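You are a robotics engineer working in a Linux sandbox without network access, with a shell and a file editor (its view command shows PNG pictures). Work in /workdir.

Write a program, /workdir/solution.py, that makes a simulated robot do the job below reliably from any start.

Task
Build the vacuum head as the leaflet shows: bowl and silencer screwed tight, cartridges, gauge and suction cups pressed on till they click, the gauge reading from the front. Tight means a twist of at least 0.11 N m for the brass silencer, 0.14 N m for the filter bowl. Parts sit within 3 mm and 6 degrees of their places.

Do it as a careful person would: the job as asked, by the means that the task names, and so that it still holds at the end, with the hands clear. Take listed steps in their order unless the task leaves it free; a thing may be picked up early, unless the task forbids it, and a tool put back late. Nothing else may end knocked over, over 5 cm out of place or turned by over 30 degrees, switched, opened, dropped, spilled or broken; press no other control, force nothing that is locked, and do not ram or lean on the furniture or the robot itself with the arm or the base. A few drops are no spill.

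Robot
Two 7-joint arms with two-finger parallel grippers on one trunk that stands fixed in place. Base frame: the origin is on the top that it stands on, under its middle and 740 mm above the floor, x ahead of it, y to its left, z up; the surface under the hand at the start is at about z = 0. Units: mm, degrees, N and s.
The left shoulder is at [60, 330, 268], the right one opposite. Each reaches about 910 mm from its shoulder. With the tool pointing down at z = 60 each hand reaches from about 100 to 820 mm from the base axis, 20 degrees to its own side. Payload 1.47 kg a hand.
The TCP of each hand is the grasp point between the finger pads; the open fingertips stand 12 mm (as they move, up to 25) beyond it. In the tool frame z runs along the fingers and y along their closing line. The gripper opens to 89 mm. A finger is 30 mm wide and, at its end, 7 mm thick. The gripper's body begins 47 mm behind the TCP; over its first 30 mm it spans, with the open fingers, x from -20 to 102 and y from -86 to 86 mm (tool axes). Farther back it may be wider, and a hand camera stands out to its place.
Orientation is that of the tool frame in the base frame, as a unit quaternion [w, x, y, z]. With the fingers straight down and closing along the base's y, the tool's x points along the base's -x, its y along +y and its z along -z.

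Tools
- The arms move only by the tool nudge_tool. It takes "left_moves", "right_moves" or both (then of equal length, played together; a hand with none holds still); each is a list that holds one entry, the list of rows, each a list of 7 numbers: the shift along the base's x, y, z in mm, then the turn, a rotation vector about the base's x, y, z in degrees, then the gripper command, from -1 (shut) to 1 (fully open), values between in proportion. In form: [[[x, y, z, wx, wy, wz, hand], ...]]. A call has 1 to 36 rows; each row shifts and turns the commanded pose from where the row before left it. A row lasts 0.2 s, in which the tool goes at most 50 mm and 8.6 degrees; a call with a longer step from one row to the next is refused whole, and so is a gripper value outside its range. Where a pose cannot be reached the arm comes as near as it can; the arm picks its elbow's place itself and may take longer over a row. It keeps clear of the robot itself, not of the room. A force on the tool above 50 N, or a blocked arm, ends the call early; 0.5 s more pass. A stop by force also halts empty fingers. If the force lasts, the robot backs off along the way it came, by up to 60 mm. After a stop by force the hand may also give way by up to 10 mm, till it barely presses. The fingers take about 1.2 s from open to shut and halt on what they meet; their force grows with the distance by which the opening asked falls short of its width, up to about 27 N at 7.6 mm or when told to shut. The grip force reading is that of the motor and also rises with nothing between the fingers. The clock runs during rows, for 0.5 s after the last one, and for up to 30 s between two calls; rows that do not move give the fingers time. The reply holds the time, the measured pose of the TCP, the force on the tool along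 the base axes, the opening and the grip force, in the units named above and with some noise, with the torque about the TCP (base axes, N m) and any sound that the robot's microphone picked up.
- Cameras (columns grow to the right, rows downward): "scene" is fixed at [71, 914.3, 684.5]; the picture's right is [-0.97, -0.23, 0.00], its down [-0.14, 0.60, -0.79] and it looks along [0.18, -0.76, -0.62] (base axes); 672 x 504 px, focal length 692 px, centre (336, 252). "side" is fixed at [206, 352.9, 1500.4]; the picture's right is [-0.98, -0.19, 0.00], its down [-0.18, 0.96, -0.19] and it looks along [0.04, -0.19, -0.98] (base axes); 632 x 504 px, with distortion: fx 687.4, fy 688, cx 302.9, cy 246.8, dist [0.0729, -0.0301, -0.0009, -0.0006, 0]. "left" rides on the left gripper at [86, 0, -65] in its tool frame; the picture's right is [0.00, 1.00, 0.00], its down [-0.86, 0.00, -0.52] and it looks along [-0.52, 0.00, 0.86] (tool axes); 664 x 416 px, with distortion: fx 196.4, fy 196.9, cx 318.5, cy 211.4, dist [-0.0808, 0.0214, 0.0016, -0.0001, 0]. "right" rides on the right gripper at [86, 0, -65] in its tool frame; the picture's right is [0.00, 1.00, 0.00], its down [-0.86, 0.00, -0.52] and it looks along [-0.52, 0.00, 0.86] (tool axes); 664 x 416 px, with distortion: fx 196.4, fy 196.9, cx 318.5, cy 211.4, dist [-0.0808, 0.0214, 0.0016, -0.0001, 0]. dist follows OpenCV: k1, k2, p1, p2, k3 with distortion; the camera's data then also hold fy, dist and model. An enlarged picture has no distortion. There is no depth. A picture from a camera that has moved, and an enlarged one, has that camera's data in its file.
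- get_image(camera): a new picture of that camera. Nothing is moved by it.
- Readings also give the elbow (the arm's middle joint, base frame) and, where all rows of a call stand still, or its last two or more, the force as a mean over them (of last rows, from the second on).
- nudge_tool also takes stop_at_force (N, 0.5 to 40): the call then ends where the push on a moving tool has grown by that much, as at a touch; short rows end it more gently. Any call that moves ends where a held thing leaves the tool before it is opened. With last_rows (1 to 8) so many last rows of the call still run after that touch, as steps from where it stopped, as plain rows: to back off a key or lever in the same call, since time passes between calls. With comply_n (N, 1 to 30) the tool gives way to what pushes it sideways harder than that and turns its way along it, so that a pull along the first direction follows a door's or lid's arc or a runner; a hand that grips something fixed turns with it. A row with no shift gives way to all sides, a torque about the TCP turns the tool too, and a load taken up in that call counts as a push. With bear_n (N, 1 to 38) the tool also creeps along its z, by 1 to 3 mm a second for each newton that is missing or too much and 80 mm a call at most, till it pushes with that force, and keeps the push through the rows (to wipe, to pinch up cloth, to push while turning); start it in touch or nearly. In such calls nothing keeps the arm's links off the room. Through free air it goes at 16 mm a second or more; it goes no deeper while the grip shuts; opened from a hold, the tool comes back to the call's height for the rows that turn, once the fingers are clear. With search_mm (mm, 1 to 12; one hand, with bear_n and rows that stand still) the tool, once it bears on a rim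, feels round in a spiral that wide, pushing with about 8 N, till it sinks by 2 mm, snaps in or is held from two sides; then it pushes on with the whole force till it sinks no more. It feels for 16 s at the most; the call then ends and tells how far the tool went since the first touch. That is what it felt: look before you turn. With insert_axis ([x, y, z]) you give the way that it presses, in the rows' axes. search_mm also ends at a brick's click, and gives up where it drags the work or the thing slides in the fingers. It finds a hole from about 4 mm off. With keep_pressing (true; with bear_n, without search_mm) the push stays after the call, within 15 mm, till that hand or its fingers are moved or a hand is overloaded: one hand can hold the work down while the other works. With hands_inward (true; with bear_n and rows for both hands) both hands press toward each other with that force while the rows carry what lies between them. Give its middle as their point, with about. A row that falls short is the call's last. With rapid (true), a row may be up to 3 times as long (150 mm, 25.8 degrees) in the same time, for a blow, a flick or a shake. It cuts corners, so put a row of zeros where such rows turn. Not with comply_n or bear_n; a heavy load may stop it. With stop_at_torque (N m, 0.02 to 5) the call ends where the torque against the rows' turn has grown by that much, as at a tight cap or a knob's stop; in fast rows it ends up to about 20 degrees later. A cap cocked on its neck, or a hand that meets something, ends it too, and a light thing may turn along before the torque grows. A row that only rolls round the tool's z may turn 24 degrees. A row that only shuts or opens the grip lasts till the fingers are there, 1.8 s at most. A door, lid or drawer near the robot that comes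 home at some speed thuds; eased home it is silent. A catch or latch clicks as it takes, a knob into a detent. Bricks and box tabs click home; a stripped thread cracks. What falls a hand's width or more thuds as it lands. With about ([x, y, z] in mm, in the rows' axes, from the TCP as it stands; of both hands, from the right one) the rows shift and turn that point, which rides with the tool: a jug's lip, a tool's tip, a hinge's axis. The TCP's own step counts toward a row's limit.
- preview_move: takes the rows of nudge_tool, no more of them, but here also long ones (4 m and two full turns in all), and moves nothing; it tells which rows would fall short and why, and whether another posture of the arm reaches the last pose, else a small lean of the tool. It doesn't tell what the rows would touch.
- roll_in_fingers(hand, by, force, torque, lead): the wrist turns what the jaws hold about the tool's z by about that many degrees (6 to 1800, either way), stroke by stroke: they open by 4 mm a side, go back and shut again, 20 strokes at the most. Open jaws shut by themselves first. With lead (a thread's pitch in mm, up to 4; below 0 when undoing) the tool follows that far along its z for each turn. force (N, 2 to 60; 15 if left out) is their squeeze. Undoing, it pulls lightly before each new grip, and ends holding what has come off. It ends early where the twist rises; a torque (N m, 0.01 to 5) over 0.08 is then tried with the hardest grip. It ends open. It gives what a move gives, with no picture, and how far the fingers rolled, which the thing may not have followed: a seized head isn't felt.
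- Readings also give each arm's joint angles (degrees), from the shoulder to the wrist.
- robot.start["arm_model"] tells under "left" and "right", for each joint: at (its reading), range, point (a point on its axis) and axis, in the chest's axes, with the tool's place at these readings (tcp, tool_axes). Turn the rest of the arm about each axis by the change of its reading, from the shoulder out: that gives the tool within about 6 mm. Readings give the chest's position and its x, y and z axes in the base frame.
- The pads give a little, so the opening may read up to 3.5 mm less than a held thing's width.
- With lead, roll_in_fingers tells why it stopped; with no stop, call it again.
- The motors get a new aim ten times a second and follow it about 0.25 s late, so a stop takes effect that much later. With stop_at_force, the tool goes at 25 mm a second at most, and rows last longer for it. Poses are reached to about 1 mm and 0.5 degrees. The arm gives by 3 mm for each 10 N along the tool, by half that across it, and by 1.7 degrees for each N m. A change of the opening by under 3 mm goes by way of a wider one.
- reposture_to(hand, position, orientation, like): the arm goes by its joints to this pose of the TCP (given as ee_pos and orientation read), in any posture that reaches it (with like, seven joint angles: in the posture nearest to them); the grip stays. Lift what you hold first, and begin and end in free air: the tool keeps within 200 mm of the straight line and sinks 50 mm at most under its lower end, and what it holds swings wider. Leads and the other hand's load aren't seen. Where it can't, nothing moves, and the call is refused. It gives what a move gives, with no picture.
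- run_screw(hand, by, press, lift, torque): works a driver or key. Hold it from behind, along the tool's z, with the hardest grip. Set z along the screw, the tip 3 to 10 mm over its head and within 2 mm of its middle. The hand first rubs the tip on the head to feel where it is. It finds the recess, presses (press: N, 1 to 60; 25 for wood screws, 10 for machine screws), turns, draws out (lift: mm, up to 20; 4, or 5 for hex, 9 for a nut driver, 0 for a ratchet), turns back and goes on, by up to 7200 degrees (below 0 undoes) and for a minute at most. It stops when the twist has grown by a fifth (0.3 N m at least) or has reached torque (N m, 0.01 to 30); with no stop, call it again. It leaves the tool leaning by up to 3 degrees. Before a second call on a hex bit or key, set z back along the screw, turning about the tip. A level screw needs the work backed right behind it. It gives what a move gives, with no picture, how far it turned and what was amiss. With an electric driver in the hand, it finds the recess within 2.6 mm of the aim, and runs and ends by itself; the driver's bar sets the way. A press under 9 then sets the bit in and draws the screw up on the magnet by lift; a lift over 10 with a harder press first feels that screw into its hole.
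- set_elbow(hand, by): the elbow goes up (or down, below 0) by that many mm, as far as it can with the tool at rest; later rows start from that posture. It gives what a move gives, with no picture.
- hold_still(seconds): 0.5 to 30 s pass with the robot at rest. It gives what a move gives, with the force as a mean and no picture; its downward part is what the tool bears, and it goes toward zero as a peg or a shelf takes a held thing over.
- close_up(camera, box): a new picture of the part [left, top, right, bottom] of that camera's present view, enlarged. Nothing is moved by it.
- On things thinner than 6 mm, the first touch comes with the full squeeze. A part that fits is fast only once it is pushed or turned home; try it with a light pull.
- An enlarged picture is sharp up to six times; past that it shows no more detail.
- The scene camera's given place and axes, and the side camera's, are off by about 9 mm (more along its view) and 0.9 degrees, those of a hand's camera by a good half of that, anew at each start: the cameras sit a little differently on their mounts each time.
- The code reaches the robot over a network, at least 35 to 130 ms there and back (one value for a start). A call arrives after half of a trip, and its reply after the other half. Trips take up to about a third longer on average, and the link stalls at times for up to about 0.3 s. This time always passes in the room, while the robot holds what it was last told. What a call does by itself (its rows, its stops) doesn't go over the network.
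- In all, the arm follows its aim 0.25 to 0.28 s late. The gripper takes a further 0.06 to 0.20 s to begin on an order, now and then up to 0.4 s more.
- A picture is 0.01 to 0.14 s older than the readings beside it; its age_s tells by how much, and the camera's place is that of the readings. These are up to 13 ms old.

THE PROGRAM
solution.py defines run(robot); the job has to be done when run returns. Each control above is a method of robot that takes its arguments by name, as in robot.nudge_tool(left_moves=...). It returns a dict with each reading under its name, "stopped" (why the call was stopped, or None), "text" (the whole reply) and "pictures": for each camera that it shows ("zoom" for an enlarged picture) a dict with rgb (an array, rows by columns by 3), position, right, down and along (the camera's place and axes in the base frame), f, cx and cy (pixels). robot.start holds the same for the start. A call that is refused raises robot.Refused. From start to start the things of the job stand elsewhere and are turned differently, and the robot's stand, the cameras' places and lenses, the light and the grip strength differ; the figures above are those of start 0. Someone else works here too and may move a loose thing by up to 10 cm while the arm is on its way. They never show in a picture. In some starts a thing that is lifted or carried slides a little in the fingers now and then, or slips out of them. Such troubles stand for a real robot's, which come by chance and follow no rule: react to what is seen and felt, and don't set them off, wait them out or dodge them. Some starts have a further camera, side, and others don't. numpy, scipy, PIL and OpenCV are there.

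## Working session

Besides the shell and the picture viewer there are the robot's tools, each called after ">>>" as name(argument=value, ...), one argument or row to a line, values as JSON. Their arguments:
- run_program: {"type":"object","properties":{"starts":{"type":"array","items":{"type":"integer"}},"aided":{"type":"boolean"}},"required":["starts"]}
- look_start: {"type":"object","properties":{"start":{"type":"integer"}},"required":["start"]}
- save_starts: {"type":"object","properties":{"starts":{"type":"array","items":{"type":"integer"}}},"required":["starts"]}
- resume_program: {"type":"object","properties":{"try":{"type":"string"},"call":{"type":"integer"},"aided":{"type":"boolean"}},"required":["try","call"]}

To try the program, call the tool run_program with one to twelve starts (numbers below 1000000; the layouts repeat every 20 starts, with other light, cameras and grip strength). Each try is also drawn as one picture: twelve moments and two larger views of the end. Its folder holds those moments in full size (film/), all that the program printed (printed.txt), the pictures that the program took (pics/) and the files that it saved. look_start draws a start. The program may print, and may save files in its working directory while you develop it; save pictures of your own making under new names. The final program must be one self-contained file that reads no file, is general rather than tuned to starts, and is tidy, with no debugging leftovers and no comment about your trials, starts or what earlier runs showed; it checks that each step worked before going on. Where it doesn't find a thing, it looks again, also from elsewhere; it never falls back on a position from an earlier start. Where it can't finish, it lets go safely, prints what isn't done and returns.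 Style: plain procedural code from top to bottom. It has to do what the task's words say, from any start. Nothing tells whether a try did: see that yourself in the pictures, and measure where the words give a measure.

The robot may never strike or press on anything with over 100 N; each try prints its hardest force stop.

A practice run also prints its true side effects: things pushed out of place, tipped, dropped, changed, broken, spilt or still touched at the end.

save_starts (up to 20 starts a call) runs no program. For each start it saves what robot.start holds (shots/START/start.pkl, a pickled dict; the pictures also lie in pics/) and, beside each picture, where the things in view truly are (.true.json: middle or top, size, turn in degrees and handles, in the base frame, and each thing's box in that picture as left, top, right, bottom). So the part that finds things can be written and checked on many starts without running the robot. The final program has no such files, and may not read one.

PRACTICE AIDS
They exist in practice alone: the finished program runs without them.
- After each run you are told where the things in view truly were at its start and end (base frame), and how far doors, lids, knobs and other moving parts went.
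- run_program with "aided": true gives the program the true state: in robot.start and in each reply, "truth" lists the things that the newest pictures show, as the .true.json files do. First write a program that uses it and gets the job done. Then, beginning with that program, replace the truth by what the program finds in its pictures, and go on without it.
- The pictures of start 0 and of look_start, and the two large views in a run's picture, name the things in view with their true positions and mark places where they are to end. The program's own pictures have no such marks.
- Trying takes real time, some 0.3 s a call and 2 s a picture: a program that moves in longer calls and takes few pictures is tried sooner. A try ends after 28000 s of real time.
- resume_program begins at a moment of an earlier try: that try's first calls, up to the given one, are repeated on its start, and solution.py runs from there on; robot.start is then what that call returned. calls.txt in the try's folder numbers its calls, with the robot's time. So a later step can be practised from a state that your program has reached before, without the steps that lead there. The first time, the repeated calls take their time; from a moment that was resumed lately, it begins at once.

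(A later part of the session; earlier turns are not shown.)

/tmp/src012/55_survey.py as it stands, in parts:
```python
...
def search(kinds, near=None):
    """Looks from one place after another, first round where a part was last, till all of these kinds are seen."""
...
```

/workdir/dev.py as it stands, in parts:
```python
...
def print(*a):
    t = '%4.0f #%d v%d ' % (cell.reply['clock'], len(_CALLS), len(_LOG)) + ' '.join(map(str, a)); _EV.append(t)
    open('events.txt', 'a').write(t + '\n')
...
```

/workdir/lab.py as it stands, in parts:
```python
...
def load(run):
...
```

>>> run_program(
  starts=[100,101,102,103,104,105,106,107,108,109,111,114],
  aided=true,
)

```text
start 100: the program ran to its end; ended at 1346 s after 697 calls; force stops 0; side effects: none; picture: runs/012_start100/film.png
truly, at the start (base frame, mm): filter element middle [210.0, 363.0, 18.0], turned 31.0 degrees; orange buffer sleeve middle [120.0, 239.0, 20.0], turned -164.0 degrees; orange buffer sleeve middle [345.0, 479.0, 20.0], turned -87.0 degrees; orange buffer sleeve middle [400.0, 305.0, 20.0], turned -50.0 degrees; orange buffer sleeve middle [515.0, 383.0, 20.0], turned -85.0 degrees; tie bar middle [214.0, 236.0, 6.0], turned -127.0 degrees; tie bar middle [173.0, -147.0, 6.0], turned 153.0 degrees; ejector cartridge middle [223.0, 128.0, 26.0], turned -90.0 degrees; ejector cartridge middle [223.0, 80.0, 26.0], turned -90.0 degrees; brass silencer middle [223.0, 32.0, 34.0], turned -90.0 degrees; vacuum gauge middle [223.0, -24.0, 27.0], turned -90.0 degrees; filter bowl middle [467.0, 285.0, 22.0], turned 103.0 degrees; blue suction cup middle [275.0, -190.0, 21.0], turned -88.0 degrees; blue suction cup middle [388.0, -215.0, 21.0], turned -104.0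 degrees; blue suction cup middle [470.0, -187.0, 21.0], turned 101.0 degrees; blue suction cup middle [563.0, -272.0, 21.0], turned -41.0 degrees
truly, at the end (base frame, mm): filter element middle [398.0, 95.0, 68.0], turned -166.0 degrees; orange buffer sleeve middle [405.0, 185.0, 70.0], turned -166.0 degrees; orange buffer sleeve middle [331.0, 185.0, 70.0], turned -93.0 degrees; orange buffer sleeve middle [331.0, -85.0, 70.0], turned -45.0 degrees; orange buffer sleeve middle [405.0, -85.0, 70.0], turned -82.0 degrees; tie bar middle [368.0, -85.0, 96.0], turned 90.0 degrees; tie bar middle [368.0, 185.0, 96.0], turned 90.0 degrees; ejector cartridge middle [336.0, 54.0, 52.0], turned -85.0 degrees; ejector cartridge middle [336.0, 118.0, 51.0], turned -74.0 degrees; brass silencer middle [402.0, 15.0, 64.0], turned -80.0 degrees; vacuum gauge middle [338.0, -14.0, 55.0], turned -90.0 degrees; filter bowl middle [398.0, 95.0, 72.0], turned 103.0 degrees; blue suction cup middle [331.0, -85.0, 124.0], turned -86.0 degrees; blue suction cup middle [331.0, 185.0, 124.0], turned -99.0 degrees; blue suction cup middle [405.0, 185.0, 124.0], turned 100.0 degrees; blue suction cup middle [405.0, -85.0, 124.0], turned 3.0 degrees
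real 1734 sim 1346 retries 9 | 1346 #697 v128 the vacuum head is built

start 101: the program ran to its end; ended at 1780 s after 735 calls; force stops 0; side effects: none; picture: runs/012_start101/film.png
truly, at the start (base frame, mm): filter element middle [264.0, 178.0, 18.0], turned 165.0 degrees; orange buffer sleeve middle [251.0, 329.0, 20.0], turned 51.0 degrees; orange buffer sleeve middle [412.0, 406.0, 20.0], turned -141.0 degrees; orange buffer sleeve middle [280.0, 89.0, 20.0], turned -3.0 degrees; orange buffer sleeve middle [369.0, 535.0, 20.0], turned 9.0 degrees; tie bar middle [129.0, 177.0, 6.0], turned 20.0 degrees; tie bar middle [124.0, -45.0, 6.0], turned 96.0 degrees; ejector cartridge middle [223.0, 178.0, 26.0], turned -90.0 degrees; ejector cartridge middle [223.0, 130.0, 26.0], turned -90.0 degrees; brass silencer middle [223.0, 82.0, 34.0], turned -90.0 degrees; vacuum gauge middle [223.0, 26.0, 27.0], turned -90.0 degrees; filter bowl middle [447.0, 501.0, 22.0], turned 176.0 degrees; blue suction cup middle [368.0, -155.0, 21.0], turned 141.0 degrees; blue suction cup middle [318.0, -230.0, 21.0], turned -58.0 degrees; blue suction cup middle [441.0, -144.0, 21.0], turned -91.0 degrees; blue suction cup middle [409.0, -230.0, 21.0], turned 107.0 degrees
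truly, at the end (base frame, mm): filter element middle [398.0, 145.0, 68.0], turned 169.0 degrees; orange buffer sleeve middle [405.0, -36.0, 70.0], turned 56.0 degrees; orange buffer sleeve middle [331.0, -35.0, 70.0], turned -148.0 degrees; orange buffer sleeve middle [405.0, 235.0, 70.0], turned -157.0 degrees; orange buffer sleeve middle [331.0, 235.0, 70.0], turned -36.0 degrees; tie bar middle [368.0, 235.0, 96.0], turned -90.0 degrees; tie bar middle [228.0, 262.0, 14.0], turned -41.0 degrees; ejector cartridge middle [336.0, 168.0, 51.0], turned -81.0 degrees; ejector cartridge middle [223.0, 125.0, 30.0], turned -86.0 degrees; brass silencer middle [402.0, 65.0, 64.0], turned -83.0 degrees; vacuum gauge middle [338.0, 36.0, 55.0], turned -90.0 degrees; filter bowl middle [398.0, 145.0, 72.0], turned 178.0 degrees; blue suction cup middle [368.0, -155.0, 21.0], turned 141.0 degrees; blue suction cup middle [318.0, -230.0, 21.0], turned -58.0 degrees; blue suction cup middle [441.0, -144.0, 21.0], turned -91.0 degrees; blue suction cup middle [409.0, -230.0, 21.0], turned 107.0 degrees
real 2074 sim 1780 retries 24 | 1780 #735 v156 not done: tie bar, suction cup, suction cup, suction cup, suction cup

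start 102: the program ran to its end; ended at 1149 s after 547 calls; force stops 0; side effects: none; picture: runs/012_start102/film.png
truly, at the start (base frame, mm): filter element middle [513.0, 576.0, 18.0], turned 149.0 degrees; orange buffer sleeve middle [473.0, 439.0, 20.0], turned -170.0 degrees; orange buffer sleeve middle [578.0, 595.0, 20.0], turned -140.0 degrees; orange buffer sleeve middle [286.0, 348.0, 20.0], turned 14.0 degrees; orange buffer sleeve middle [488.0, 375.0, 20.0], turned -154.0 degrees; tie bar middle [121.0, 548.0, 6.0], turned 31.0 degrees; tie bar middle [481.0, 193.0, 6.0], turned 17.0 degrees; ejector cartridge middle [240.0, 362.0, 26.0], turned -166.0 degrees; ejector cartridge middle [223.0, 280.0, 26.0], turned -90.0 degrees; brass silencer middle [223.0, 232.0, 34.0], turned -90.0 degrees; vacuum gauge middle [223.0, 176.0, 27.0], turned -90.0 degrees; filter bowl middle [448.0, 541.0, 22.0], turned 48.0 degrees; blue suction cup middle [223.0, 29.0, 21.0], turned -110.0 degrees; blue suction cup middle [270.0, -65.0, 21.0], turned -61.0 degrees; blue suction cup middle [385.0, 5.0, 21.0], turned -60.0 degrees; blue suction cup middle [565.0, -49.0, 21.0], turned -78.0 degrees
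truly, at the end (base frame, mm): filter element middle [398.0, 295.0, 68.0], turned 152.0 degrees; orange buffer sleeve middle [405.0, 115.0, 70.0], turned -171.0 degrees; orange buffer sleeve middle [331.0, 385.0, 70.0], turned -144.0 degrees; orange buffer sleeve middle [405.0, 385.0, 70.0], turned 16.0 degrees; orange buffer sleeve middle [331.0, 115.0, 70.0], turned -153.0 degrees; tie bar middle [368.0, 385.0, 96.0], turned -90.0 degrees; tie bar middle [368.0, 115.0, 96.0], turned -90.0 degrees; ejector cartridge middle [336.0, 254.0, 52.0], turned -165.0 degrees; ejector cartridge middle [336.0, 318.0, 51.0], turned -106.0 degrees; brass silencer middle [402.0, 215.0, 64.0], turned -87.0 degrees; vacuum gauge middle [338.0, 186.0, 55.0], turned -90.0 degrees; filter bowl middle [398.0, 295.0, 72.0], turned 49.0 degrees; blue suction cup middle [331.0, 385.0, 124.0], turned -109.0 degrees; blue suction cup middle [405.0, 115.0, 124.0], turned -57.0 degrees; blue suction cup middle [405.0, 385.0, 124.0], turned -61.0 degrees; blue suction cup middle [331.0, 115.0, 124.0], turned 60.0 degrees
real 1266 sim 1149 retries 4 | 1149 #547 v107 the vacuum head is built

start 103: the program ran to its end; ended at 1761 s after 909 calls; force stops 1, the hardest at 56 N; side effects: none; picture: runs/012_start103/film.png
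truly, at the start (base frame, mm): filter element middle [468.0, 101.0, 18.0], turned -107.0 degrees; orange buffer sleeve middle [481.0, -25.0, 20.0], turned 0.0 degrees; orange buffer sleeve middle [270.0, 90.0, 20.0], turned 102.0 degrees; orange buffer sleeve middle [273.0, 266.0, 20.0], turned -157.0 degrees; orange buffer sleeve middle [157.0, 122.0, 20.0], turned -105.0 degrees; tie bar middle [320.0, 394.0, 6.0], turned 101.0 degrees; tie bar middle [127.0, -84.0, 6.0], turned 125.0 degrees; ejector cartridge middle [223.0, 78.0, 26.0], turned -90.0 degrees; ejector cartridge middle [223.0, 30.0, 26.0], turned -90.0 degrees; brass silencer middle [223.0, -18.0, 34.0], turned -90.0 degrees; vacuum gauge middle [223.0, -74.0, 27.0], turned -90.0 degrees; filter bowl middle [480.0, 291.0, 22.0], turned -114.0 degrees; blue suction cup middle [267.0, -240.0, 21.0], turned -74.0 degrees; blue suction cup middle [375.0, -348.0, 21.0], turned -86.0 degrees; blue suction cup middle [463.0, -218.0, 21.0], turned -67.0 degrees; blue suction cup middle [446.0, -340.0, 21.0], turned -60.0 degrees
truly, at the end (base frame, mm): filter element middle [398.0, 44.0, 68.0], turned 65.0 degrees; orange buffer sleeve middle [481.0, -25.0, 20.0], turned 0.0 degrees; orange buffer sleeve middle [270.0, 90.0, 20.0], turned 102.0 degrees; orange buffer sleeve middle [273.0, 266.0, 20.0], turned -157.0 degrees; orange buffer sleeve middle [157.0, 122.0, 20.0], turned -105.0 degrees; tie bar middle [320.0, 394.0, 6.0], turned 101.0 degrees; tie bar middle [127.0, -84.0, 6.0], turned 125.0 degrees; ejector cartridge middle [336.0, 68.0, 51.0], turned -87.0 degrees; ejector cartridge middle [181.0, 210.0, 22.0], turned -146.0 degrees; brass silencer middle [359.0, 301.0, 11.0], turned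 92.0 degrees; vacuum gauge middle [223.0, -76.0, 27.0], turned -90.0 degrees; filter bowl middle [400.0, 35.0, 86.0], turned -120.0 degrees; blue suction cup middle [267.0, -240.0, 21.0], turned -74.0 degrees; blue suction cup middle [375.0, -348.0, 21.0], turned -86.0 degrees; blue suction cup middle [463.0, -218.0, 21.0], turned -67.0 degrees; blue suction cup middle [446.0, -340.0, 21.0], turned -60.0 degrees
real 2333 sim 1760 retries 22 | 1760 #909 v206 not done: cartridge, gauge, sleeve, sleeve, sleeve, sleeve, tie bar, tie bar, suction cup, suction cup, suction cup, suction cup

start 104: the program ran to its end; ended at 2288 s after 1167 calls; force stops 0; side effects: none; picture: runs/012_start104/film.png
truly, at the start (base frame, mm): filter element middle [527.0, 76.0, 18.0], turned -19.0 degrees; orange buffer sleeve middle [489.0, 401.0, 20.0], turned -177.0 degrees; orange buffer sleeve middle [332.0, 315.0, 20.0], turned 173.0 degrees; orange buffer sleeve middle [403.0, 295.0, 20.0], turned -77.0 degrees; orange buffer sleeve middle [309.0, 228.0, 20.0], turned -129.0 degrees; tie bar middle [242.0, 304.0, 6.0], turned 92.0 degrees; tie bar middle [326.0, -249.0, 6.0], turned 179.0 degrees; ejector cartridge middle [273.0, 128.0, 26.0], turned -90.0 degrees; ejector cartridge middle [273.0, 80.0, 26.0], turned -90.0 degrees; brass silencer middle [273.0, 32.0, 34.0], turned -90.0 degrees; vacuum gauge middle [273.0, -24.0, 27.0], turned -90.0 degrees; filter bowl middle [470.0, 345.0, 22.0], turned -69.0 degrees; blue suction cup middle [415.0, -206.0, 21.0], turned -63.0 degrees; blue suction cup middle [405.0, -306.0, 21.0], turned -98.0 degrees; blue suction cup middle [495.0, -213.0, 21.0], turned -88.0 degrees; blue suction cup middle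 [509.0, -300.0, 21.0], turned -58.0 degrees
truly, at the end (base frame, mm): filter element middle [448.0, 95.0, 68.0], turned -36.0 degrees; orange buffer sleeve middle [455.0, -85.0, 70.0], turned 179.0 degrees; orange buffer sleeve middle [381.0, 185.0, 70.0], turned 164.0 degrees; orange buffer sleeve middle [381.0, -85.0, 70.0], turned -77.0 degrees; orange buffer sleeve middle [455.0, 184.0, 70.0], turned -45.0 degrees; tie bar middle [418.0, -85.0, 96.0], turned 89.0 degrees; tie bar middle [418.0, 185.0, 96.0], turned 90.0 degrees; ejector cartridge middle [386.0, 118.0, 52.0], turned -60.0 degrees; ejector cartridge middle [386.0, 54.0, 51.0], turned -94.0 degrees; brass silencer middle [452.0, 15.0, 64.0], turned -87.0 degrees; vacuum gauge middle [388.0, -14.0, 55.0], turned -90.0 degrees; filter bowl middle [448.0, 95.0, 72.0], turned 0.0 degrees; blue suction cup middle [270.0, -181.0, 19.0], turned 91.0 degrees; blue suction cup middle [455.0, -85.0, 124.0], turned -99.0 degrees; blue suction cup middle [455.0, 185.0, 124.0], turned -92.0 degrees; blue suction cup middle [381.0, 185.0, 124.0], turned -58.0 degrees
real 2709 sim 2288 retries 11 | 2288 #1167 v229 the vacuum head is built

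start 105: the program ran to its end; ended at 1897 s after 971 calls; force stops 0; side effects: none; picture: runs/012_start105/film.png
truly, at the start (base frame, mm): filter element middle [170.0, -13.0, 18.0], turned 147.0 degrees; orange buffer sleeve middle [459.0, 171.0, 20.0], turned -113.0 degrees; orange buffer sleeve middle [291.0, 237.0, 20.0], turned 62.0 degrees; orange buffer sleeve middle [247.0, 161.0, 20.0], turned -176.0 degrees; orange buffer sleeve middle [335.0, 70.0, 20.0], turned 43.0 degrees; tie bar middle [516.0, 180.0, 6.0], turned 13.0 degrees; tie bar middle [208.0, -331.0, 6.0], turned -109.0 degrees; ejector cartridge middle [273.0, 28.0, 26.0], turned -90.0 degrees; ejector cartridge middle [273.0, -20.0, 26.0], turned -90.0 degrees; brass silencer middle [273.0, -68.0, 34.0], turned -90.0 degrees; vacuum gauge middle [252.0, -225.0, 23.0], turned 139.0 degrees; filter bowl middle [408.0, 288.0, 22.0], turned -62.0 degrees; blue suction cup middle [420.0, -283.0, 21.0], turned -74.0 degrees; blue suction cup middle [420.0, -417.0, 21.0], turned -83.0 degrees; blue suction cup middle [512.0, -296.0, 21.0], turned 126.0 degrees; blue suction cup middle [540.0, -403.0, 21.0], turned -83.0 degrees
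truly, at the end (base frame, mm): filter element middle [448.0, -5.0, 68.0], turned 151.0 degrees; orange buffer sleeve middle [381.0, -185.0, 70.0], turned -108.0 degrees; orange buffer sleeve middle [381.0, 85.0, 70.0], turned 56.0 degrees; orange buffer sleeve middle [455.0, -185.0, 70.0], turned -178.0 degrees; orange buffer sleeve middle [455.0, 85.0, 70.0], turned 30.0 degrees; tie bar middle [418.0, 85.0, 96.0], turned 90.0 degrees; tie bar middle [418.0, -185.0, 96.0], turned -90.0 degrees; ejector cartridge middle [386.0, 18.0, 52.0], turned -99.0 degrees; ejector cartridge middle [386.0, -46.0, 51.0], turned 104.0 degrees; brass silencer middle [452.0, -85.0, 64.0], turned 32.0 degrees; vacuum gauge middle [388.0, -114.0, 55.0], turned -90.0 degrees; filter bowl middle [390.0, 240.0, 22.0], turned 4.0 degrees; blue suction cup middle [455.0, 85.0, 124.0], turned -75.0 degrees; blue suction cup middle [455.0, -185.0, 124.0], turned -84.0 degrees; blue suction cup middle [381.0, 85.0, 124.0], turned 120.0 degrees; blue suction cup middle [166.0, -336.0, 19.0], turned -131.0 degrees
real 2114 sim 1896 retries 30 | 1896 #971 v195 the vacuum head is built

start 106: the program ran to its end; ended at 1323 s after 864 calls; force stops 0; side effects: none; picture: runs/012_start106/film.png
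truly, at the start (base frame, mm): filter element middle [477.0, 129.0, 18.0], turned 108.0 degrees; orange buffer sleeve middle [284.0, 39.0, 20.0], turned -33.0 degrees; orange buffer sleeve middle [410.0, 293.0, 20.0], turned -136.0 degrees; orange buffer sleeve middle [537.0, 318.0, 20.0], turned -161.0 degrees; orange buffer sleeve middle [317.0, 207.0, 20.0], turned 68.0 degrees; tie bar middle [198.0, 238.0, 6.0], turned 114.0 degrees; tie bar middle [119.0, -61.0, 6.0], turned -72.0 degrees; ejector cartridge middle [223.0, 28.0, 26.0], turned -90.0 degrees; ejector cartridge middle [223.0, -20.0, 26.0], turned -90.0 degrees; brass silencer middle [223.0, -68.0, 34.0], turned -90.0 degrees; vacuum gauge middle [193.0, -183.0, 23.0], turned -127.0 degrees; filter bowl middle [417.0, 190.0, 22.0], turned -93.0 degrees; blue suction cup middle [322.0, -289.0, 21.0], turned -84.0 degrees; blue suction cup middle [301.0, -402.0, 21.0], turned -177.0 degrees; blue suction cup middle [397.0, -282.0, 21.0], turned -87.0 degrees; blue suction cup middle [544.0, -320.0, 21.0], turned -69.0 degrees
truly, at the end (base frame, mm): filter element middle [398.0, -5.0, 68.0], turned 106.0 degrees; orange buffer sleeve middle [331.0, 85.0, 70.0], turned -14.0 degrees; orange buffer sleeve middle [405.0, -185.0, 70.0], turned -134.0 degrees; orange buffer sleeve middle [249.0, 196.0, 23.0], turned -69.0 degrees; orange buffer sleeve middle [331.0, -185.0, 70.0], turned 71.0 degrees; tie bar middle [215.0, 160.0, 6.0], turned 134.0 degrees; tie bar middle [119.0, -61.0, 6.0], turned -72.0 degrees; ejector cartridge middle [336.0, -46.0, 51.0], turned -113.0 degrees; ejector cartridge middle [336.0, 18.0, 51.0], turned -86.0 degrees; brass silencer middle [402.0, -85.0, 64.0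], turned -87.0 degrees; vacuum gauge middle [338.0, -114.0, 55.0], turned -89.0 degrees; filter bowl middle [398.0, -5.0, 72.0], turned -86.0 degrees; blue suction cup middle [322.0, -289.0, 21.0], turned -84.0 degrees; blue suction cup middle [301.0, -402.0, 21.0], turned -177.0 degrees; blue suction cup middle [397.0, -282.0, 21.0], turned -87.0 degrees; blue suction cup middle [544.0, -320.0, 21.0], turned -69.0 degrees
real 1605 sim 1323 retries 23 | 1323 #864 v110 not done: sleeve, tie bar, tie bar, suction cup, suction cup, suction cup, suction cup

start 107: the program ran to its end; ended at 1909 s after 890 calls; force stops 0; side effects: none; picture: runs/012_start107/film.png
truly, at the start (base frame, mm): filter element middle [351.0, 429.0, 18.0], turned -86.0 degrees; orange buffer sleeve middle [329.0, 288.0, 20.0], turned 23.0 degrees; orange buffer sleeve middle [471.0, 144.0, 20.0], turned 17.0 degrees; orange buffer sleeve middle [230.0, 400.0, 20.0], turned 84.0 degrees; orange buffer sleeve middle [243.0, 272.0, 20.0], turned 123.0 degrees; tie bar middle [112.0, 61.0, 6.0], turned -104.0 degrees; tie bar middle [228.0, -219.0, 6.0], turned 89.0 degrees; ejector cartridge middle [170.0, 181.0, 22.0], turned -7.0 degrees; ejector cartridge middle [223.0, 80.0, 26.0], turned -90.0 degrees; brass silencer middle [223.0, 32.0, 34.0], turned -90.0 degrees; vacuum gauge middle [223.0, -24.0, 27.0], turned -90.0 degrees; filter bowl middle [375.0, 350.0, 22.0], turned -42.0 degrees; blue suction cup middle [219.0, -119.0, 21.0], turned 140.0 degrees; blue suction cup middle [316.0, -337.0, 21.0], turned -7.0 degrees; blue suction cup middle [470.0, -129.0, 21.0], turned -93.0 degrees; blue suction cup middle [406.0, -282.0, 21.0], turned 49.0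 degrees
truly, at the end (base frame, mm): filter element middle [398.0, 95.0, 68.0], turned -81.0 degrees; orange buffer sleeve middle [405.0, 185.0, 70.0], turned 21.0 degrees; orange buffer sleeve middle [331.0, -85.0, 70.0], turned 11.0 degrees; orange buffer sleeve middle [331.0, 185.0, 70.0], turned 86.0 degrees; orange buffer sleeve middle [405.0, -85.0, 70.0], turned 122.0 degrees; tie bar middle [368.0, 185.0, 96.0], turned 91.0 degrees; tie bar middle [368.0, -85.0, 96.0], turned 90.0 degrees; ejector cartridge middle [336.0, 118.0, 51.0], turned -7.0 degrees; ejector cartridge middle [336.0, 54.0, 51.0], turned 106.0 degrees; brass silencer middle [402.0, 15.0, 64.0], turned -17.0 degrees; vacuum gauge middle [338.0, -14.0, 55.0], turned -90.0 degrees; filter bowl middle [398.0, 95.0, 72.0], turned -167.0 degrees; blue suction cup middle [331.0, 185.0, 124.0], turned 143.0 degrees; blue suction cup middle [405.0, -85.0, 124.0], turned -11.0 degrees; blue suction cup middle [405.0, 185.0, 124.0], turned -87.0 degrees; blue suction cup middle [331.0, -85.0, 124.0], turned -74.0 degrees
real 2213 sim 1908 retries 18 | 1908 #890 v172 the vacuum head is built

start 108: the program ran to its end; ended at 2575 s after 1160 calls; force stops 0; side effects: none; picture: runs/012_start108/film.png
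truly, at the start (base frame, mm): filter element middle [232.0, 349.0, 18.0], turned 141.0 degrees; orange buffer sleeve middle [515.0, 249.0, 20.0], turned 99.0 degrees; orange buffer sleeve middle [518.0, 200.0, 20.0], turned 100.0 degrees; orange buffer sleeve middle [541.0, -34.0, 20.0], turned 171.0 degrees; orange buffer sleeve middle [599.0, 262.0, 20.0], turned 0.0 degrees; tie bar middle [349.0, 268.0, 6.0], turned 66.0 degrees; tie bar middle [287.0, -396.0, 6.0], turned 100.0 degrees; ejector cartridge middle [273.0, 78.0, 26.0], turned -90.0 degrees; ejector cartridge middle [273.0, 30.0, 26.0], turned -90.0 degrees; brass silencer middle [273.0, -18.0, 34.0], turned -90.0 degrees; vacuum gauge middle [273.0, -74.0, 27.0], turned -90.0 degrees; filter bowl middle [484.0, 327.0, 22.0], turned -50.0 degrees; blue suction cup middle [286.0, -264.0, 21.0], turned -128.0 degrees; blue suction cup middle [367.0, -321.0, 21.0], turned -92.0 degrees; blue suction cup middle [524.0, -216.0, 21.0], turned -84.0 degrees; blue suction cup middle [419.0, -250.0, 21.0], turned 65.0 degrees
truly, at the end (base frame, mm): filter element middle [418.0, -198.0, 15.0], turned -164.0 degrees; orange buffer sleeve middle [455.0, -135.0, 70.0], turned 96.0 degrees; orange buffer sleeve middle [455.0, 135.0, 70.0], turned -92.0 degrees; orange buffer sleeve middle [381.0, -135.0, 70.0], turned 168.0 degrees; orange buffer sleeve middle [381.0, 135.0, 70.0], turned 86.0 degrees; tie bar middle [418.0, 135.0, 96.0], turned 90.0 degrees; tie bar middle [372.0, 103.0, 64.0], turned 23.0 degrees; ejector cartridge middle [386.0, 4.0, 51.0], turned -164.0 degrees; ejector cartridge middle [386.0, 68.0, 51.0], turned -69.0 degrees; brass silencer middle [452.0, -35.0, 64.0], turned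 -94.0 degrees; vacuum gauge middle [388.0, -64.0, 55.0], turned -90.0 degrees; filter bowl middle [448.0, 45.0, 72.0], turned -46.0 degrees; blue suction cup middle [286.0, -264.0, 21.0], turned -128.0 degrees; blue suction cup middle [367.0, -321.0, 21.0], turned -92.0 degrees; blue suction cup middle [524.0, -216.0, 21.0], turned -84.0 degrees; blue suction cup middle [419.0, -250.0, 21.0], turned 66.0 degrees
real 3191 sim 2575 retries 46 | 2575 #1160 v305 not done: tie bar, suction cup, suction cup, suction cup, suction cup

start 109: the program ran to its end; ended at 1221 s after 572 calls; force stops 0; side effects: none; picture: runs/012_start109/film.png
truly, at the start (base frame, mm): filter element middle [408.0, 270.0, 18.0], turned -158.0 degrees; orange buffer sleeve middle [164.0, 310.0, 20.0], turned 44.0 degrees; orange buffer sleeve middle [513.0, 292.0, 20.0], turned -30.0 degrees; orange buffer sleeve middle [381.0, 360.0, 20.0], turned -84.0 degrees; orange buffer sleeve middle [531.0, 231.0, 20.0], turned 85.0 degrees; tie bar middle [200.0, 155.0, 6.0], turned 166.0 degrees; tie bar middle [165.0, -20.0, 6.0], turned -49.0 degrees; ejector cartridge middle [273.0, 78.0, 26.0], turned -90.0 degrees; ejector cartridge middle [273.0, 30.0, 26.0], turned -90.0 degrees; brass silencer middle [273.0, -18.0, 34.0], turned -90.0 degrees; vacuum gauge middle [273.0, -74.0, 27.0], turned -90.0 degrees; filter bowl middle [504.0, 437.0, 22.0], turned 158.0 degrees; blue suction cup middle [390.0, -232.0, 21.0], turned -90.0 degrees; blue suction cup middle [415.0, -338.0, 21.0], turned -54.0 degrees; blue suction cup middle [568.0, -214.0, 21.0], turned -79.0 degrees; blue suction cup middle [499.0, -271.0, 21.0], turned -129.0 degrees
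truly, at the end (base frame, mm): filter element middle [448.0, 45.0, 68.0], turned -115.0 degrees; orange buffer sleeve middle [455.0, 135.0, 70.0], turned -71.0 degrees; orange buffer sleeve middle [455.0, -135.0, 70.0], turned -37.0 degrees; orange buffer sleeve middle [381.0, 135.0, 70.0], turned -89.0 degrees; orange buffer sleeve middle [381.0, -135.0, 70.0], turned 104.0 degrees; tie bar middle [333.0, 9.0, 6.0], turned 179.0 degrees; tie bar middle [418.0, 135.0, 96.0], turned -90.0 degrees; ejector cartridge middle [421.0, 78.0, 61.0], turned 146.0 degrees; ejector cartridge middle [386.0, 68.0, 52.0], turned -75.0 degrees; brass silencer middle [270.0, -208.0, 24.0], turned -120.0 degrees; vacuum gauge middle [388.0, -64.0, 55.0], turned -90.0 degrees; filter bowl middle [448.0, 45.0, 72.0], turned 162.0 degrees; blue suction cup middle [390.0, -232.0, 21.0], turned -90.0 degrees; blue suction cup middle [415.0, -338.0, 21.0], turned -54.0 degrees; blue suction cup middle [568.0, -214.0, 21.0], turned -79.0 degrees; blue suction cup middle [499.0, -271.0, 21.0], turned -129.0 degrees
real 1556 sim 1221 retries 24 | 1221 #572 v115 not done: tie bar, suction cup, suction cup, suction cup, suction cup

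start 111: the program ran to its end; ended at 1320 s after 502 calls; force stops 0; side effects: none; picture: runs/012_start111/film.png
truly, at the start (base frame, mm): filter element middle [318.0, 109.0, 18.0], turned -116.0 degrees; orange buffer sleeve middle [559.0, 414.0, 20.0], turned 159.0 degrees; orange buffer sleeve middle [647.0, 293.0, 20.0], turned -116.0 degrees; orange buffer sleeve middle [502.0, -68.0, 20.0], turned 93.0 degrees; orange buffer sleeve middle [231.0, 195.0, 20.0], turned 93.0 degrees; tie bar middle [174.0, 22.0, 6.0], turned 164.0 degrees; tie bar middle [252.0, -347.0, 6.0], turned 15.0 degrees; ejector cartridge middle [281.0, 105.0, 10.0], turned 10.0 degrees; ejector cartridge middle [273.0, -20.0, 26.0], turned -90.0 degrees; brass silencer middle [273.0, -68.0, 34.0], turned -90.0 degrees; vacuum gauge middle [273.0, -124.0, 27.0], turned -90.0 degrees; filter bowl middle [439.0, 290.0, 22.0], turned 135.0 degrees; blue suction cup middle [310.0, -235.0, 21.0], turned -92.0 degrees; blue suction cup middle [422.0, -299.0, 21.0], turned 137.0 degrees; blue suction cup middle [611.0, -295.0, 21.0], turned 97.0 degrees; blue suction cup middle [525.0, -351.0, 21.0], turned -102.0 degrees
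truly, at the end (base frame, mm): filter element middle [448.0, -5.0, 68.0], turned 150.0 degrees; orange buffer sleeve middle [495.0, 83.0, 11.0], turned 175.0 degrees; orange buffer sleeve middle [381.0, -185.0, 70.0], turned -119.0 degrees; orange buffer sleeve middle [455.0, -185.0, 70.0], turned 42.0 degrees; orange buffer sleeve middle [313.0, -22.0, 11.0], turned 154.0 degrees; tie bar middle [174.0, 22.0, 6.0], turned 164.0 degrees; tie bar middle [252.0, -347.0, 6.0], turned 15.0 degrees; ejector cartridge middle [386.0, -46.0, 51.0], turned 41.0 degrees; ejector cartridge middle [386.0, 18.0, 52.0], turned -61.0 degrees; brass silencer middle [452.0, -85.0, 64.0], turned -87.0 degrees; vacuum gauge middle [320.0, -86.0, 20.0], turned 133.0 degrees; filter bowl middle [448.0, -5.0, 72.0], turned 135.0 degrees; blue suction cup middle [310.0, -235.0, 21.0], turned -92.0 degrees; blue suction cup middle [422.0, -299.0, 21.0], turned 137.0 degrees; blue suction cup middle [611.0, -295.0, 21.0], turned 97.0 degrees; blue suction cup middle [525.0, -351.0, 21.0], turned -102.0 degrees
real 1505 sim 1320 retries 6 | 1320 #502 v110 not done: sleeve, sleeve, tie bar, tie bar, suction cup, suction cup, suction cup, suction cup

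start 114: the program ran to its end; ended at 1691 s after 801 calls; force stops 0; side effects: none; picture: runs/012_start114/film.png
truly, at the start (base frame, mm): filter element middle [228.0, 254.0, 18.0], turned -36.0 degrees; orange buffer sleeve middle [298.0, 527.0, 20.0], turned 133.0 degrees; orange buffer sleeve middle [393.0, 326.0, 20.0], turned 131.0 degrees; orange buffer sleeve middle [211.0, 311.0, 20.0], turned 164.0 degrees; orange buffer sleeve middle [456.0, 440.0, 20.0], turned 92.0 degrees; tie bar middle [168.0, 138.0, 6.0], turned -162.0 degrees; tie bar middle [147.0, -21.0, 6.0], turned 131.0 degrees; ejector cartridge middle [279.0, 255.0, 10.0], turned 176.0 degrees; ejector cartridge middle [273.0, 130.0, 26.0], turned -90.0 degrees; brass silencer middle [273.0, 82.0, 34.0], turned -90.0 degrees; vacuum gauge middle [273.0, 26.0, 27.0], turned -90.0 degrees; filter bowl middle [474.0, 364.0, 22.0], turned -164.0 degrees; blue suction cup middle [301.0, -126.0, 21.0], turned -78.0 degrees; blue suction cup middle [333.0, -244.0, 21.0], turned -84.0 degrees; blue suction cup middle [403.0, -144.0, 21.0], turned -63.0 degrees; blue suction cup middle [423.0, -243.0, 21.0], turned -145.0 degrees
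truly, at the end (base frame, mm): filter element middle [448.0, 145.0, 68.0], turned -23.0 degrees; orange buffer sleeve middle [455.0, 235.0, 70.0], turned -180.0 degrees; orange buffer sleeve middle [381.0, 235.0, 70.0], turned 8.0 degrees; orange buffer sleeve middle [455.0, -35.0, 70.0], turned 168.0 degrees; orange buffer sleeve middle [381.0, -35.0, 70.0], turned 95.0 degrees; tie bar middle [418.0, -35.0, 96.0], turned 90.0 degrees; tie bar middle [418.0, 235.0, 96.0], turned 90.0 degrees; ejector cartridge middle [386.0, 168.0, 51.0], turned 151.0 degrees; ejector cartridge middle [386.0, 104.0, 51.0], turned -169.0 degrees; brass silencer middle [452.0, 65.0, 64.0], turned -85.0 degrees; vacuum gauge middle [388.0, 36.0, 55.0], turned -90.0 degrees; filter bowl middle [448.0, 145.0, 72.0], turned -157.0 degrees; blue suction cup middle [381.0, -35.0, 124.0], turned 15.0 degrees; blue suction cup middle [381.0, 235.0, 124.0], turned -90.0 degrees; blue suction cup middle [455.0, 235.0, 124.0], turned -64.0 degrees; blue suction cup middle [455.0, -35.0, 124.0], turned -150.0 degrees
real 1898 sim 1691 retries 9 | 1691 #801 v161 the vacuum head is built
```

```bash
cd /workdir; cat > /tmp/drops.py <<'E'
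import pickle,glob,re,numpy as np,sys
# landing of each forced drop: from the truth in the first views afterwards
for run in RUNS:
    ev=open(f'runs/{run}/events.txt').read().split('\n')
    V=[v for f in sorted(glob.glob(f'runs/{run}/views*.pkl')) for v in pickle.load(open(f,'rb'))]
    B=np.linalg.inv(V[-1]['block'])
    for i,e in enumerate(ev):
        m=re.search(r' v(\d+) +CHAOS (.*) let go at \[(.*)\]',e)
        r=re.search(r' v(\d+) retrying: (.*(stopped: .*left|slipped).*)',e)
        if not m: continue
        k=int(m[1]); name=m[2]; at=np.array(m[3].split(),float)
        before={}
        for v in V[:k]:
            for t in v['truth'] or []: before[t.get('id',None) or (t['name'],tuple(np.round(np.array(t['centre'])/4)))]=t
        got=None
        for v in V[k:k+8]:
            for t in v['truth'] or []:
                if name.split()[-1] in t['name'] and not any(b['name']==t['name'] and np.linalg.norm(np.subtract(b['centre'],t['centre']))<4 for b in before.values()): got=t
            if got: break
        end=next((x for x in ev[i+1:] if 'SEAT' in x or 'FAILED' in x),'')
        n=ev.index(end,i)-i if end else -1
        c=got and (B@np.r_[got['centre'],1])[:3].round()
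        print(run[9:],'v%d'%k,name.split()[-1],'h%d'%at[2],'->',c,'tilt',got and got['tilt'],'d',got and int(np.linalg.norm((got['centre']-at)[:2])),'| ev',n,'FAILED' if 'FAILED' in end else '')
E
(echo "import glob;RUNS=[r[5:] for r in sorted(glob.glob('runs/012*'))]"; cat /tmp/drops.py) | python3 -
```

```text
100 v19 element h147 -> [22. 12. 66.] tilt 105 d 34 | ev 13 
100 v52 bowl h142 -> [115. 291.  22.] tilt 94 d 41 | ev 9 
100 v76 gauge h126 -> [-29. -65.  81.] tilt 0 d 83 | ev 3 
100 v116 cup h216 -> [ 111. -192.   21.] tilt 0 d 23 | ev 3 
100 v123 cup h158 -> [ -37. -135.  148.] tilt 0 d 119 | ev 3 
101 v30 cartridge h171 -> [-144.   26.   30.] tilt 19 d 3 | ev 40 FAILED
101 v79 sleeve h216 -> [-88.  -9.  11.] tilt 90 d 31 | ev 3 
101 v86 sleeve h179 -> [ 40. 446.  11.] tilt 90 d 37 | ev 3 
101 v113 bar h201 -> [-123.  160.   14.] tilt 90 d 126 | ev 3 
102 v22 bowl h161 -> [ 82. 278.  22.] tilt 0 d 12 | ev 3 
102 v71 cup h216 -> [-36. 133. 149.] tilt 2 d 333 | ev 3 
102 v78 cup h215 -> [ 110. -421.   21.] tilt 180 d 242 | ev 3 
102 v94 cup h216 -> [-221. -179.   21.] tilt 180 d 183 | ev 9 
103 v14 element h154 -> [ 98. 166.  12.] tilt 90 d 66 | ev 12 
103 v31 silencer h126 -> [-94.  -8.  11.] tilt 91 d 21 | ev 59 FAILED
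103 v110 bowl h180 -> [33. 35. 86.] tilt 29 d 10 | ev 9 FAILED
103 v185 cartridge h127 -> [-218.   61.   11.] tilt 90 d 86 | ev 4 
104 v20 element h171 -> [122.  17.  18.] tilt 0 d 41 | ev 3 
104 v31 bowl h214 -> [121.  20.  22.] tilt 94 d 96 | ev 8 
104 v60 sleeve h216 -> [-346.  189.   11.] tilt 90 d 260 | ev 3 
104 v74 sleeve h217 -> [-164.  414.   11.] tilt 90 d 272 | ev 10 
104 v93 sleeve h215 -> [196. 134.  11.] tilt 90 d 132 | ev 13 
104 v123 bar h155 -> [-177.  244.    6.] tilt 0 d 10 | ev 6 
104 v133 cup h217 -> [ -28. -306.   21.] tilt 180 d 119 | ev 3 
105 v18 silencer h127 -> [-96. -56.  11.] tilt 91 d 80 | ev 9 
105 v35 bowl h141 -> [-23. 338.  22.] tilt 94 d 60 | ev 54 FAILED
105 v101 cartridge h126 -> [-92.  30.  11.] tilt 90 d 71 | ev 3 
105 v122 gauge h171 -> [-158. -171.   23.] tilt 0 d 21 | ev 3 
105 v142 sleeve h216 -> [-98. 107.  11.] tilt 90 d 20 | ev 6 
105 v157 bar h171 -> [   2. -136.  133.] tilt 0 d 246 | ev 3 
105 v176 cup h201 -> [-254. -290.   19.] tilt 87 d 266 | ev 42 FAILED
106 v30 cartridge h125 -> [-108.   36.   11.] tilt 90 d 42 | ev 3 
106 v80 sleeve h216 -> [-125.  310.   23.] tilt 89 d 193 | ev 3 
107 v49 bowl h216 -> [109. 436.  22.] tilt 180 d 338 | ev 11 
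107 v71 cartridge h126 -> [-111.   70.   11.] tilt 90 d 94 | ev 8 
107 v86 gauge h151 -> [154.   2.  20.] tilt 90 d 195 | ev 8 
107 v106 sleeve h216 -> [-9. 80. 70.] tilt 0 d 43 | ev 3 
107 v124 bar h120 -> [-253.   20.    6.] tilt 0 d 21 | ev 5 
107 v146 cup h141 -> [  73. -404.   21.] tilt 180 d 79 | ev 3 
107 v167 cup h215 -> [ -36. -134.  149.] tilt 1 d 211 | ev 3 
108 v14 element h147 -> [   0. -198.   15.] tilt 102 d 242 | ev 40 FAILED
108 v80 cartridge h170 -> [-282.   29.   11.] tilt 90 d 197 | ev 3 
108 v95 cartridge h215 -> [  8. 199.  22.] tilt 180 d 158 | ev 16 
108 v123 sleeve h197 -> [122. 163.  11.] tilt 90 d 42 | ev 3 
108 v130 sleeve h213 -> [-41. 392.  11.] tilt 90 d 240 | ev 7 
108 v149 sleeve h216 -> [170. 396.  11.] tilt 90 d 20 | ev 8 
108 v164 bar h170 -> [-46. 103.  64.] tilt 90 d 58 | ev 3 
109 v14 element h215 -> [ 16. 130.  68.] tilt 0 d 50 | ev 6 
109 v29 silencer h125 -> [-26. -32.  61.] tilt 91 d 27 | ev 24 FAILED
109 v44 cartridge h151 -> [ 3. 79. 61.] tilt 90 d 35 | ev 3 
109 v65 gauge h124 -> [-84. -67.  23.] tilt 0 d 45 | ev 3 
109 v73 sleeve h216 -> [ -24. -101.   70.] tilt 0 d 36 | ev 3 
109 v88 sleeve h215 -> [-30. 273.  11.] tilt 90 d 125 | ev 6 
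109 v104 bar h172 -> [-85.  10.   6.] tilt 0 d 53 | ev 9 FAILED
111 v14 element h217 -> [-41. 251.  12.] tilt 90 d 110 | ev 10 
111 v49 cartridge h128 -> [-12.  15.  61.] tilt 90 d 23 | ev 10 
111 v67 gauge h126 -> [-108.  -26.   20.] tilt 90 d 86 | ev 9 FAILED
111 v84 sleeve h217 -> [-105.   28.   11.] tilt 90 d 54 | ev 3 
111 v91 sleeve h215 -> [ 77. 134.  11.] tilt 90 d 120 | ev 3 
114 v14 element h168 -> [-27. -79.  62.] tilt 90 d 137 | ev 7 
114 v33 cartridge h171 -> [-90. -69.  11.] tilt 90 d 132 | ev 6 
114 v57 gauge h171 -> [-104.  -66.   20.] tilt 90 d 74 | ev 5 
114 v69 sleeve h198 -> [  3. 233.  11.] tilt 90 d 29 | ev 3 
114 v78 sleeve h215 -> [-48. 387.  11.] tilt 90 d 377 | ev 3 
114 v93 sleeve h217 -> [246. 267.  11.] tilt 90 d 237 | ev 5 
114 v112 sleeve h215 -> [260. 301.  11.] tilt 90 d 118 | ev 8 
114 v140 cup h214 -> [ -48. -280.   21.] tilt 180 d 111 | ev 3 
```

```bash
cd /workdir && cat > evf.sh <<'E'
#!/bin/bash
# evf.sh RUN FROMVIEW TOVIEW : all events between two views, repeated ones folded
grep -v "CAL " runs/$1/events.txt | awk -v a=$2 -v b=$3 '{v=substr($3,2)+0; if(v>=a&&v<=b)print}' | sed 's/ calls.*//; s/  */ /g; s/^ *[0-9]* #[0-9]* //; s/\[ /[/g; s/\.\]/]/g; s/\. / /g; s/retrying: //' | cut -c1-140 | awk '{k=$0; sub(/^v[0-9]+ /,"",k); gsub(/cost [0-9.]+/,"",k); if(++c[k]<=1) print}' | head -${N:-16}
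E
chmod +x evf.sh; grep -c "stopped.*left the\|stopped.*held\|slipped" runs/012*/events.txt | tr '\n' ' '; echo; grep -h "was stopped\|slipped" runs/012*/events.txt | cut -c1-150 | head; for a in "101 30 70" "101 113 160" "103 31 108" "104 133 230"; do set -- $a; echo "== $a"; ./evf.sh 012_start$1 $2 $3; done
```

```text
runs/012_start100/events.txt:0 runs/012_start101/events.txt:0 runs/012_start102/events.txt:0 runs/012_start103/events.txt:0 runs/012_start104/events.txt:1 runs/012_start105/events.txt:0 runs/012_start106/events.txt:0 runs/012_start107/events.txt:4 runs/012_start108/events.txt:0 runs/012_start109/events.txt:0 runs/012_start111/events.txt:0 runs/012_start114/events.txt:0 
1363 #589 v126 retrying: the right arm was stopped: stopped in row 19 (right hand): the held thing left the tool; the commanded pose is now the measur
 162 #65 v18 retrying: the left arm was stopped: stopped in row 1 (left hand): the held thing left the tool; the commanded pose is now the measured on
 194 #80 v21 retrying: the left arm was stopped: stopped in row 2 (left hand): the held thing left the tool; the commanded pose is now the measured on
1440 #615 v127 retrying: the left arm was stopped: stopped in row 3 (left hand): the held thing left the tool; the commanded pose is now the measured 
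1727 #789 v154 retrying: the left arm was stopped: stopped in row 2 (left hand): the held thing left the tool; the commanded pose is now the measured 
== 101 30 70
v30 CHAOS cartridge let go at [222 128 171]
v30 dropped on purpose
v44 PLAN cartridge right seat=1 cost 8.4 at [223 123 25] tilt 0 grasp [90 0] release [90 0]
v45 the cartridge is not as it was
v45 PLAN cartridge right seat=1 cost 8.5 at [223 123 25] tilt 0 grasp [60 -15] release [60 -15]
v46 PLAN cartridge right seat=1 cost 8.5 at [223 123 25] tilt 0 grasp [60 15] release [60 15]
v47 PLAN cartridge right seat=1 cost 8.5 at [223 123 25] tilt 0 grasp [120 15] release [120 15]
v48 PLAN cartridge right seat=1 cost 8.5 at [223 123 25] tilt 0 grasp [135 -15] release [135 -15]
v49 PLAN cartridge right seat=1 cost 8.6 at [223 123 25] tilt 0 grasp [30 15] release [30 15]
v50 PLAN cartridge right seat=1 cost 8.6 at [223 123 25] tilt 0 grasp [-45 -15] release [-60 -15]
v51 PLAN cartridge right seat=1 cost 8.6 at [223 123 25] tilt 0 grasp [165 -15] release [165 -15]
v52 PLAN cartridge right seat=1 cost 8.6 at [223 123 25] tilt 0 grasp [0 -15] release [0 -15]
v53 PLAN cartridge right seat=1 cost 8.6 at [223 123 25] tilt 0 grasp [0 15] release [0 15]
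v55 PLAN cartridge right seat=1 cost 8.7 at [222 123 25] tilt 0 grasp [30 -15] release [45 -15]
v56 PLAN cartridge right seat=1 cost 8.8 at [222 123 25] tilt 0 grasp [150 15] release [120 15]
v58 PLAN cartridge right seat=1 cost 8.8 at [223 123 25] tilt 0 grasp [-165 -15] release [-180 -15]
== 101 113 160
v113 CHAOS tie bar let go at [368 236 201]
v113 dropped on purpose
v114 PLAN tie bar right seat=1 cost 9.7 at [131 176 6] tilt 0 grasp [110 30] release [-0 30]
v118 SEAT tie bar felt 1 height -0.5
v118 PLAN tie bar DRAG OTHER tie bar on edge right seat=0 cost -7.6 at [245 257 14] tilt 0 grasp [30 0] release [30 0]
v120 PLAN tie bar DRAG OTHER tie bar on edge right seat=0 cost -4.2 at [232 240 14] tilt 0 grasp [30 0] release [30 0]
v122 PLAN tie bar DRAG OTHER tie bar on edge right seat=0 cost -11.3 at [249 270 14] tilt 0 grasp [30 0] release [30 0]
v124 PLAN tie bar DRAG OTHER tie bar on edge right seat=0 cost -1.1 at [235 241 14] tilt 0 grasp [30 0] release [30 0]
v126 PLAN tie bar DRAG OTHER tie bar on edge right seat=0 cost -11.7 at [250 271 14] tilt 0 grasp [30 0] release [30 0]
v128 PLAN tie bar DRAG OTHER tie bar on edge right seat=0 cost -7.0 at [230 246 14] tilt 0 grasp [30 0] release [30 0]
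v130 PLAN tie bar DRAG OTHER tie bar on edge right seat=0 cost -11.7 at [255 266 14] tilt 0 grasp [30 0] release [30 0]
v131 the tie bar is not as it was
v131 PLAN tie bar DRAG OTHER tie bar on edge right seat=0 cost -11.3 at [248 271 14] tilt 0 grasp [60 0] release [60 0]
v133 PLAN tie bar DRAG OTHER tie bar on edge right seat=0 cost -15.2 at [221 253 14] tilt 0 grasp [30 0] release [30 0]
v135 PLAN tie bar DRAG OTHER tie bar on edge right seat=0 cost -12.2 at [253 272 14] tilt 0 grasp [60 0] release [60 0]
v137 PLAN tie bar DRAG OTHER tie bar on edge right seat=0 cost -9.5 at [227 251 14] tilt 0 grasp [30 0] release [30 0]
== 103 31 108
v31 CHAOS silencer let go at [287 -24 126]
v31 dropped on purpose
v32 PLAN silencer left seat=0 cost 13.3 at [272 -8 11] tilt 91 grasp [-166 0] release [90 0]
v34 SETDOWN left [384 300 12] 91
v35 SLID silencer [0 0 0] tilt 0.0 gap 48.3 TRUE off [0.2 -0.2 0.2] tilt 91
v36 PLAN silencer left seat=0 cost 0.0 at [360 299 11] tilt 91 grasp [-0 0] release [0 -0]
v38 SETDOWN left [384 300 12] -91
v39 SLID silencer [0 0 0] tilt -0.0 gap 20.3 TRUE off [0.1 0.4 0.4] tilt 91
v40 PLAN silencer left seat=0 cost 0.1 at [360 299 11] tilt 91 grasp [0 -0] release [0 -0]
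v43 SLID silencer [0 0 0] tilt -0.0 gap 20.7 TRUE off [0.3 -0 0.1] tilt 91
v44 PLAN silencer left seat=0 cost 0.0 at [361 299 11] tilt 91 grasp [1 0] release [0 -0]
v47 SLID silencer [0 0 0] tilt 0.0 gap 20.9 TRUE off [0.6 0.3 0.8] tilt 91
v48 PLAN silencer left seat=0 cost 0.2 at [359 300 11] tilt 91 grasp [0 -0] release [0 -0]
v51 SLID silencer [0 0 0] tilt -0.0 gap 20.8 TRUE off [0.8 0.5 -0.1] tilt 91
v52 PLAN silencer left seat=0 cost 0.1 at [362 300 11] tilt 91 grasp [0 0] release [0 -0]
v55 SLID silencer [0 0 0] tilt 0.0 gap 20.2 TRUE off [-0.2 0.4 0.8] tilt 91
== 104 133 230
v133 CHAOS suction cup let go at [422 -142 217]
v133 dropped on purpose
v134 PLAN suction cup right seat=1 cost 2.4 at [493 -214 21] tilt 0 grasp [-10 0] release [-15 0]
v138 SEAT suction cup felt 1 height 0.9
v138 PLAN suction cup right seat=1 cost 2.6 at [509 -300 21] tilt 0 grasp [0 0] release [0 0]
v142 SEAT suction cup felt 1 height 0.3
v142 PLAN suction cup right seat=1 cost 1.2 at [404 -307 21] tilt 0 grasp [-60 0] release [-60 0]
v146 SEAT suction cup felt 1 height 0.6
v146 PLAN suction cup left seat=0 cost 12.1 at [389 -256 21] tilt 180 grasp [-31 53] release [0 -40]
v148 SETDOWN left [291 -180 18] -87
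v149 SLID suction cup [0 0 0] tilt 0.0 gap 40.1 TRUE off [-2 -0.1 -0.2] tilt 87
v153 PLAN suction cup left seat=0 cost 0.7 at [272 -185 19] tilt 87 grasp [1 -0] release [0 -0]
v156 SLID suction cup [0 0 0] tilt 0.0 gap 39.4 TRUE off [-0.3 0.4 0.3] tilt 87
v157 PLAN suction cup left seat=0 cost 0.7 at [269 -180 19] tilt 87 grasp [-0 -0] release [0 -0]
v160 SLID suction cup [0 0 0] tilt -0.0 gap 39.1 TRUE off [1.1 0.4 0.2] tilt 87
v161 PLAN suction cup left seat=0 cost 0.7 at [271 -180 19] tilt 87 grasp [1 0] release [0 -0]
```

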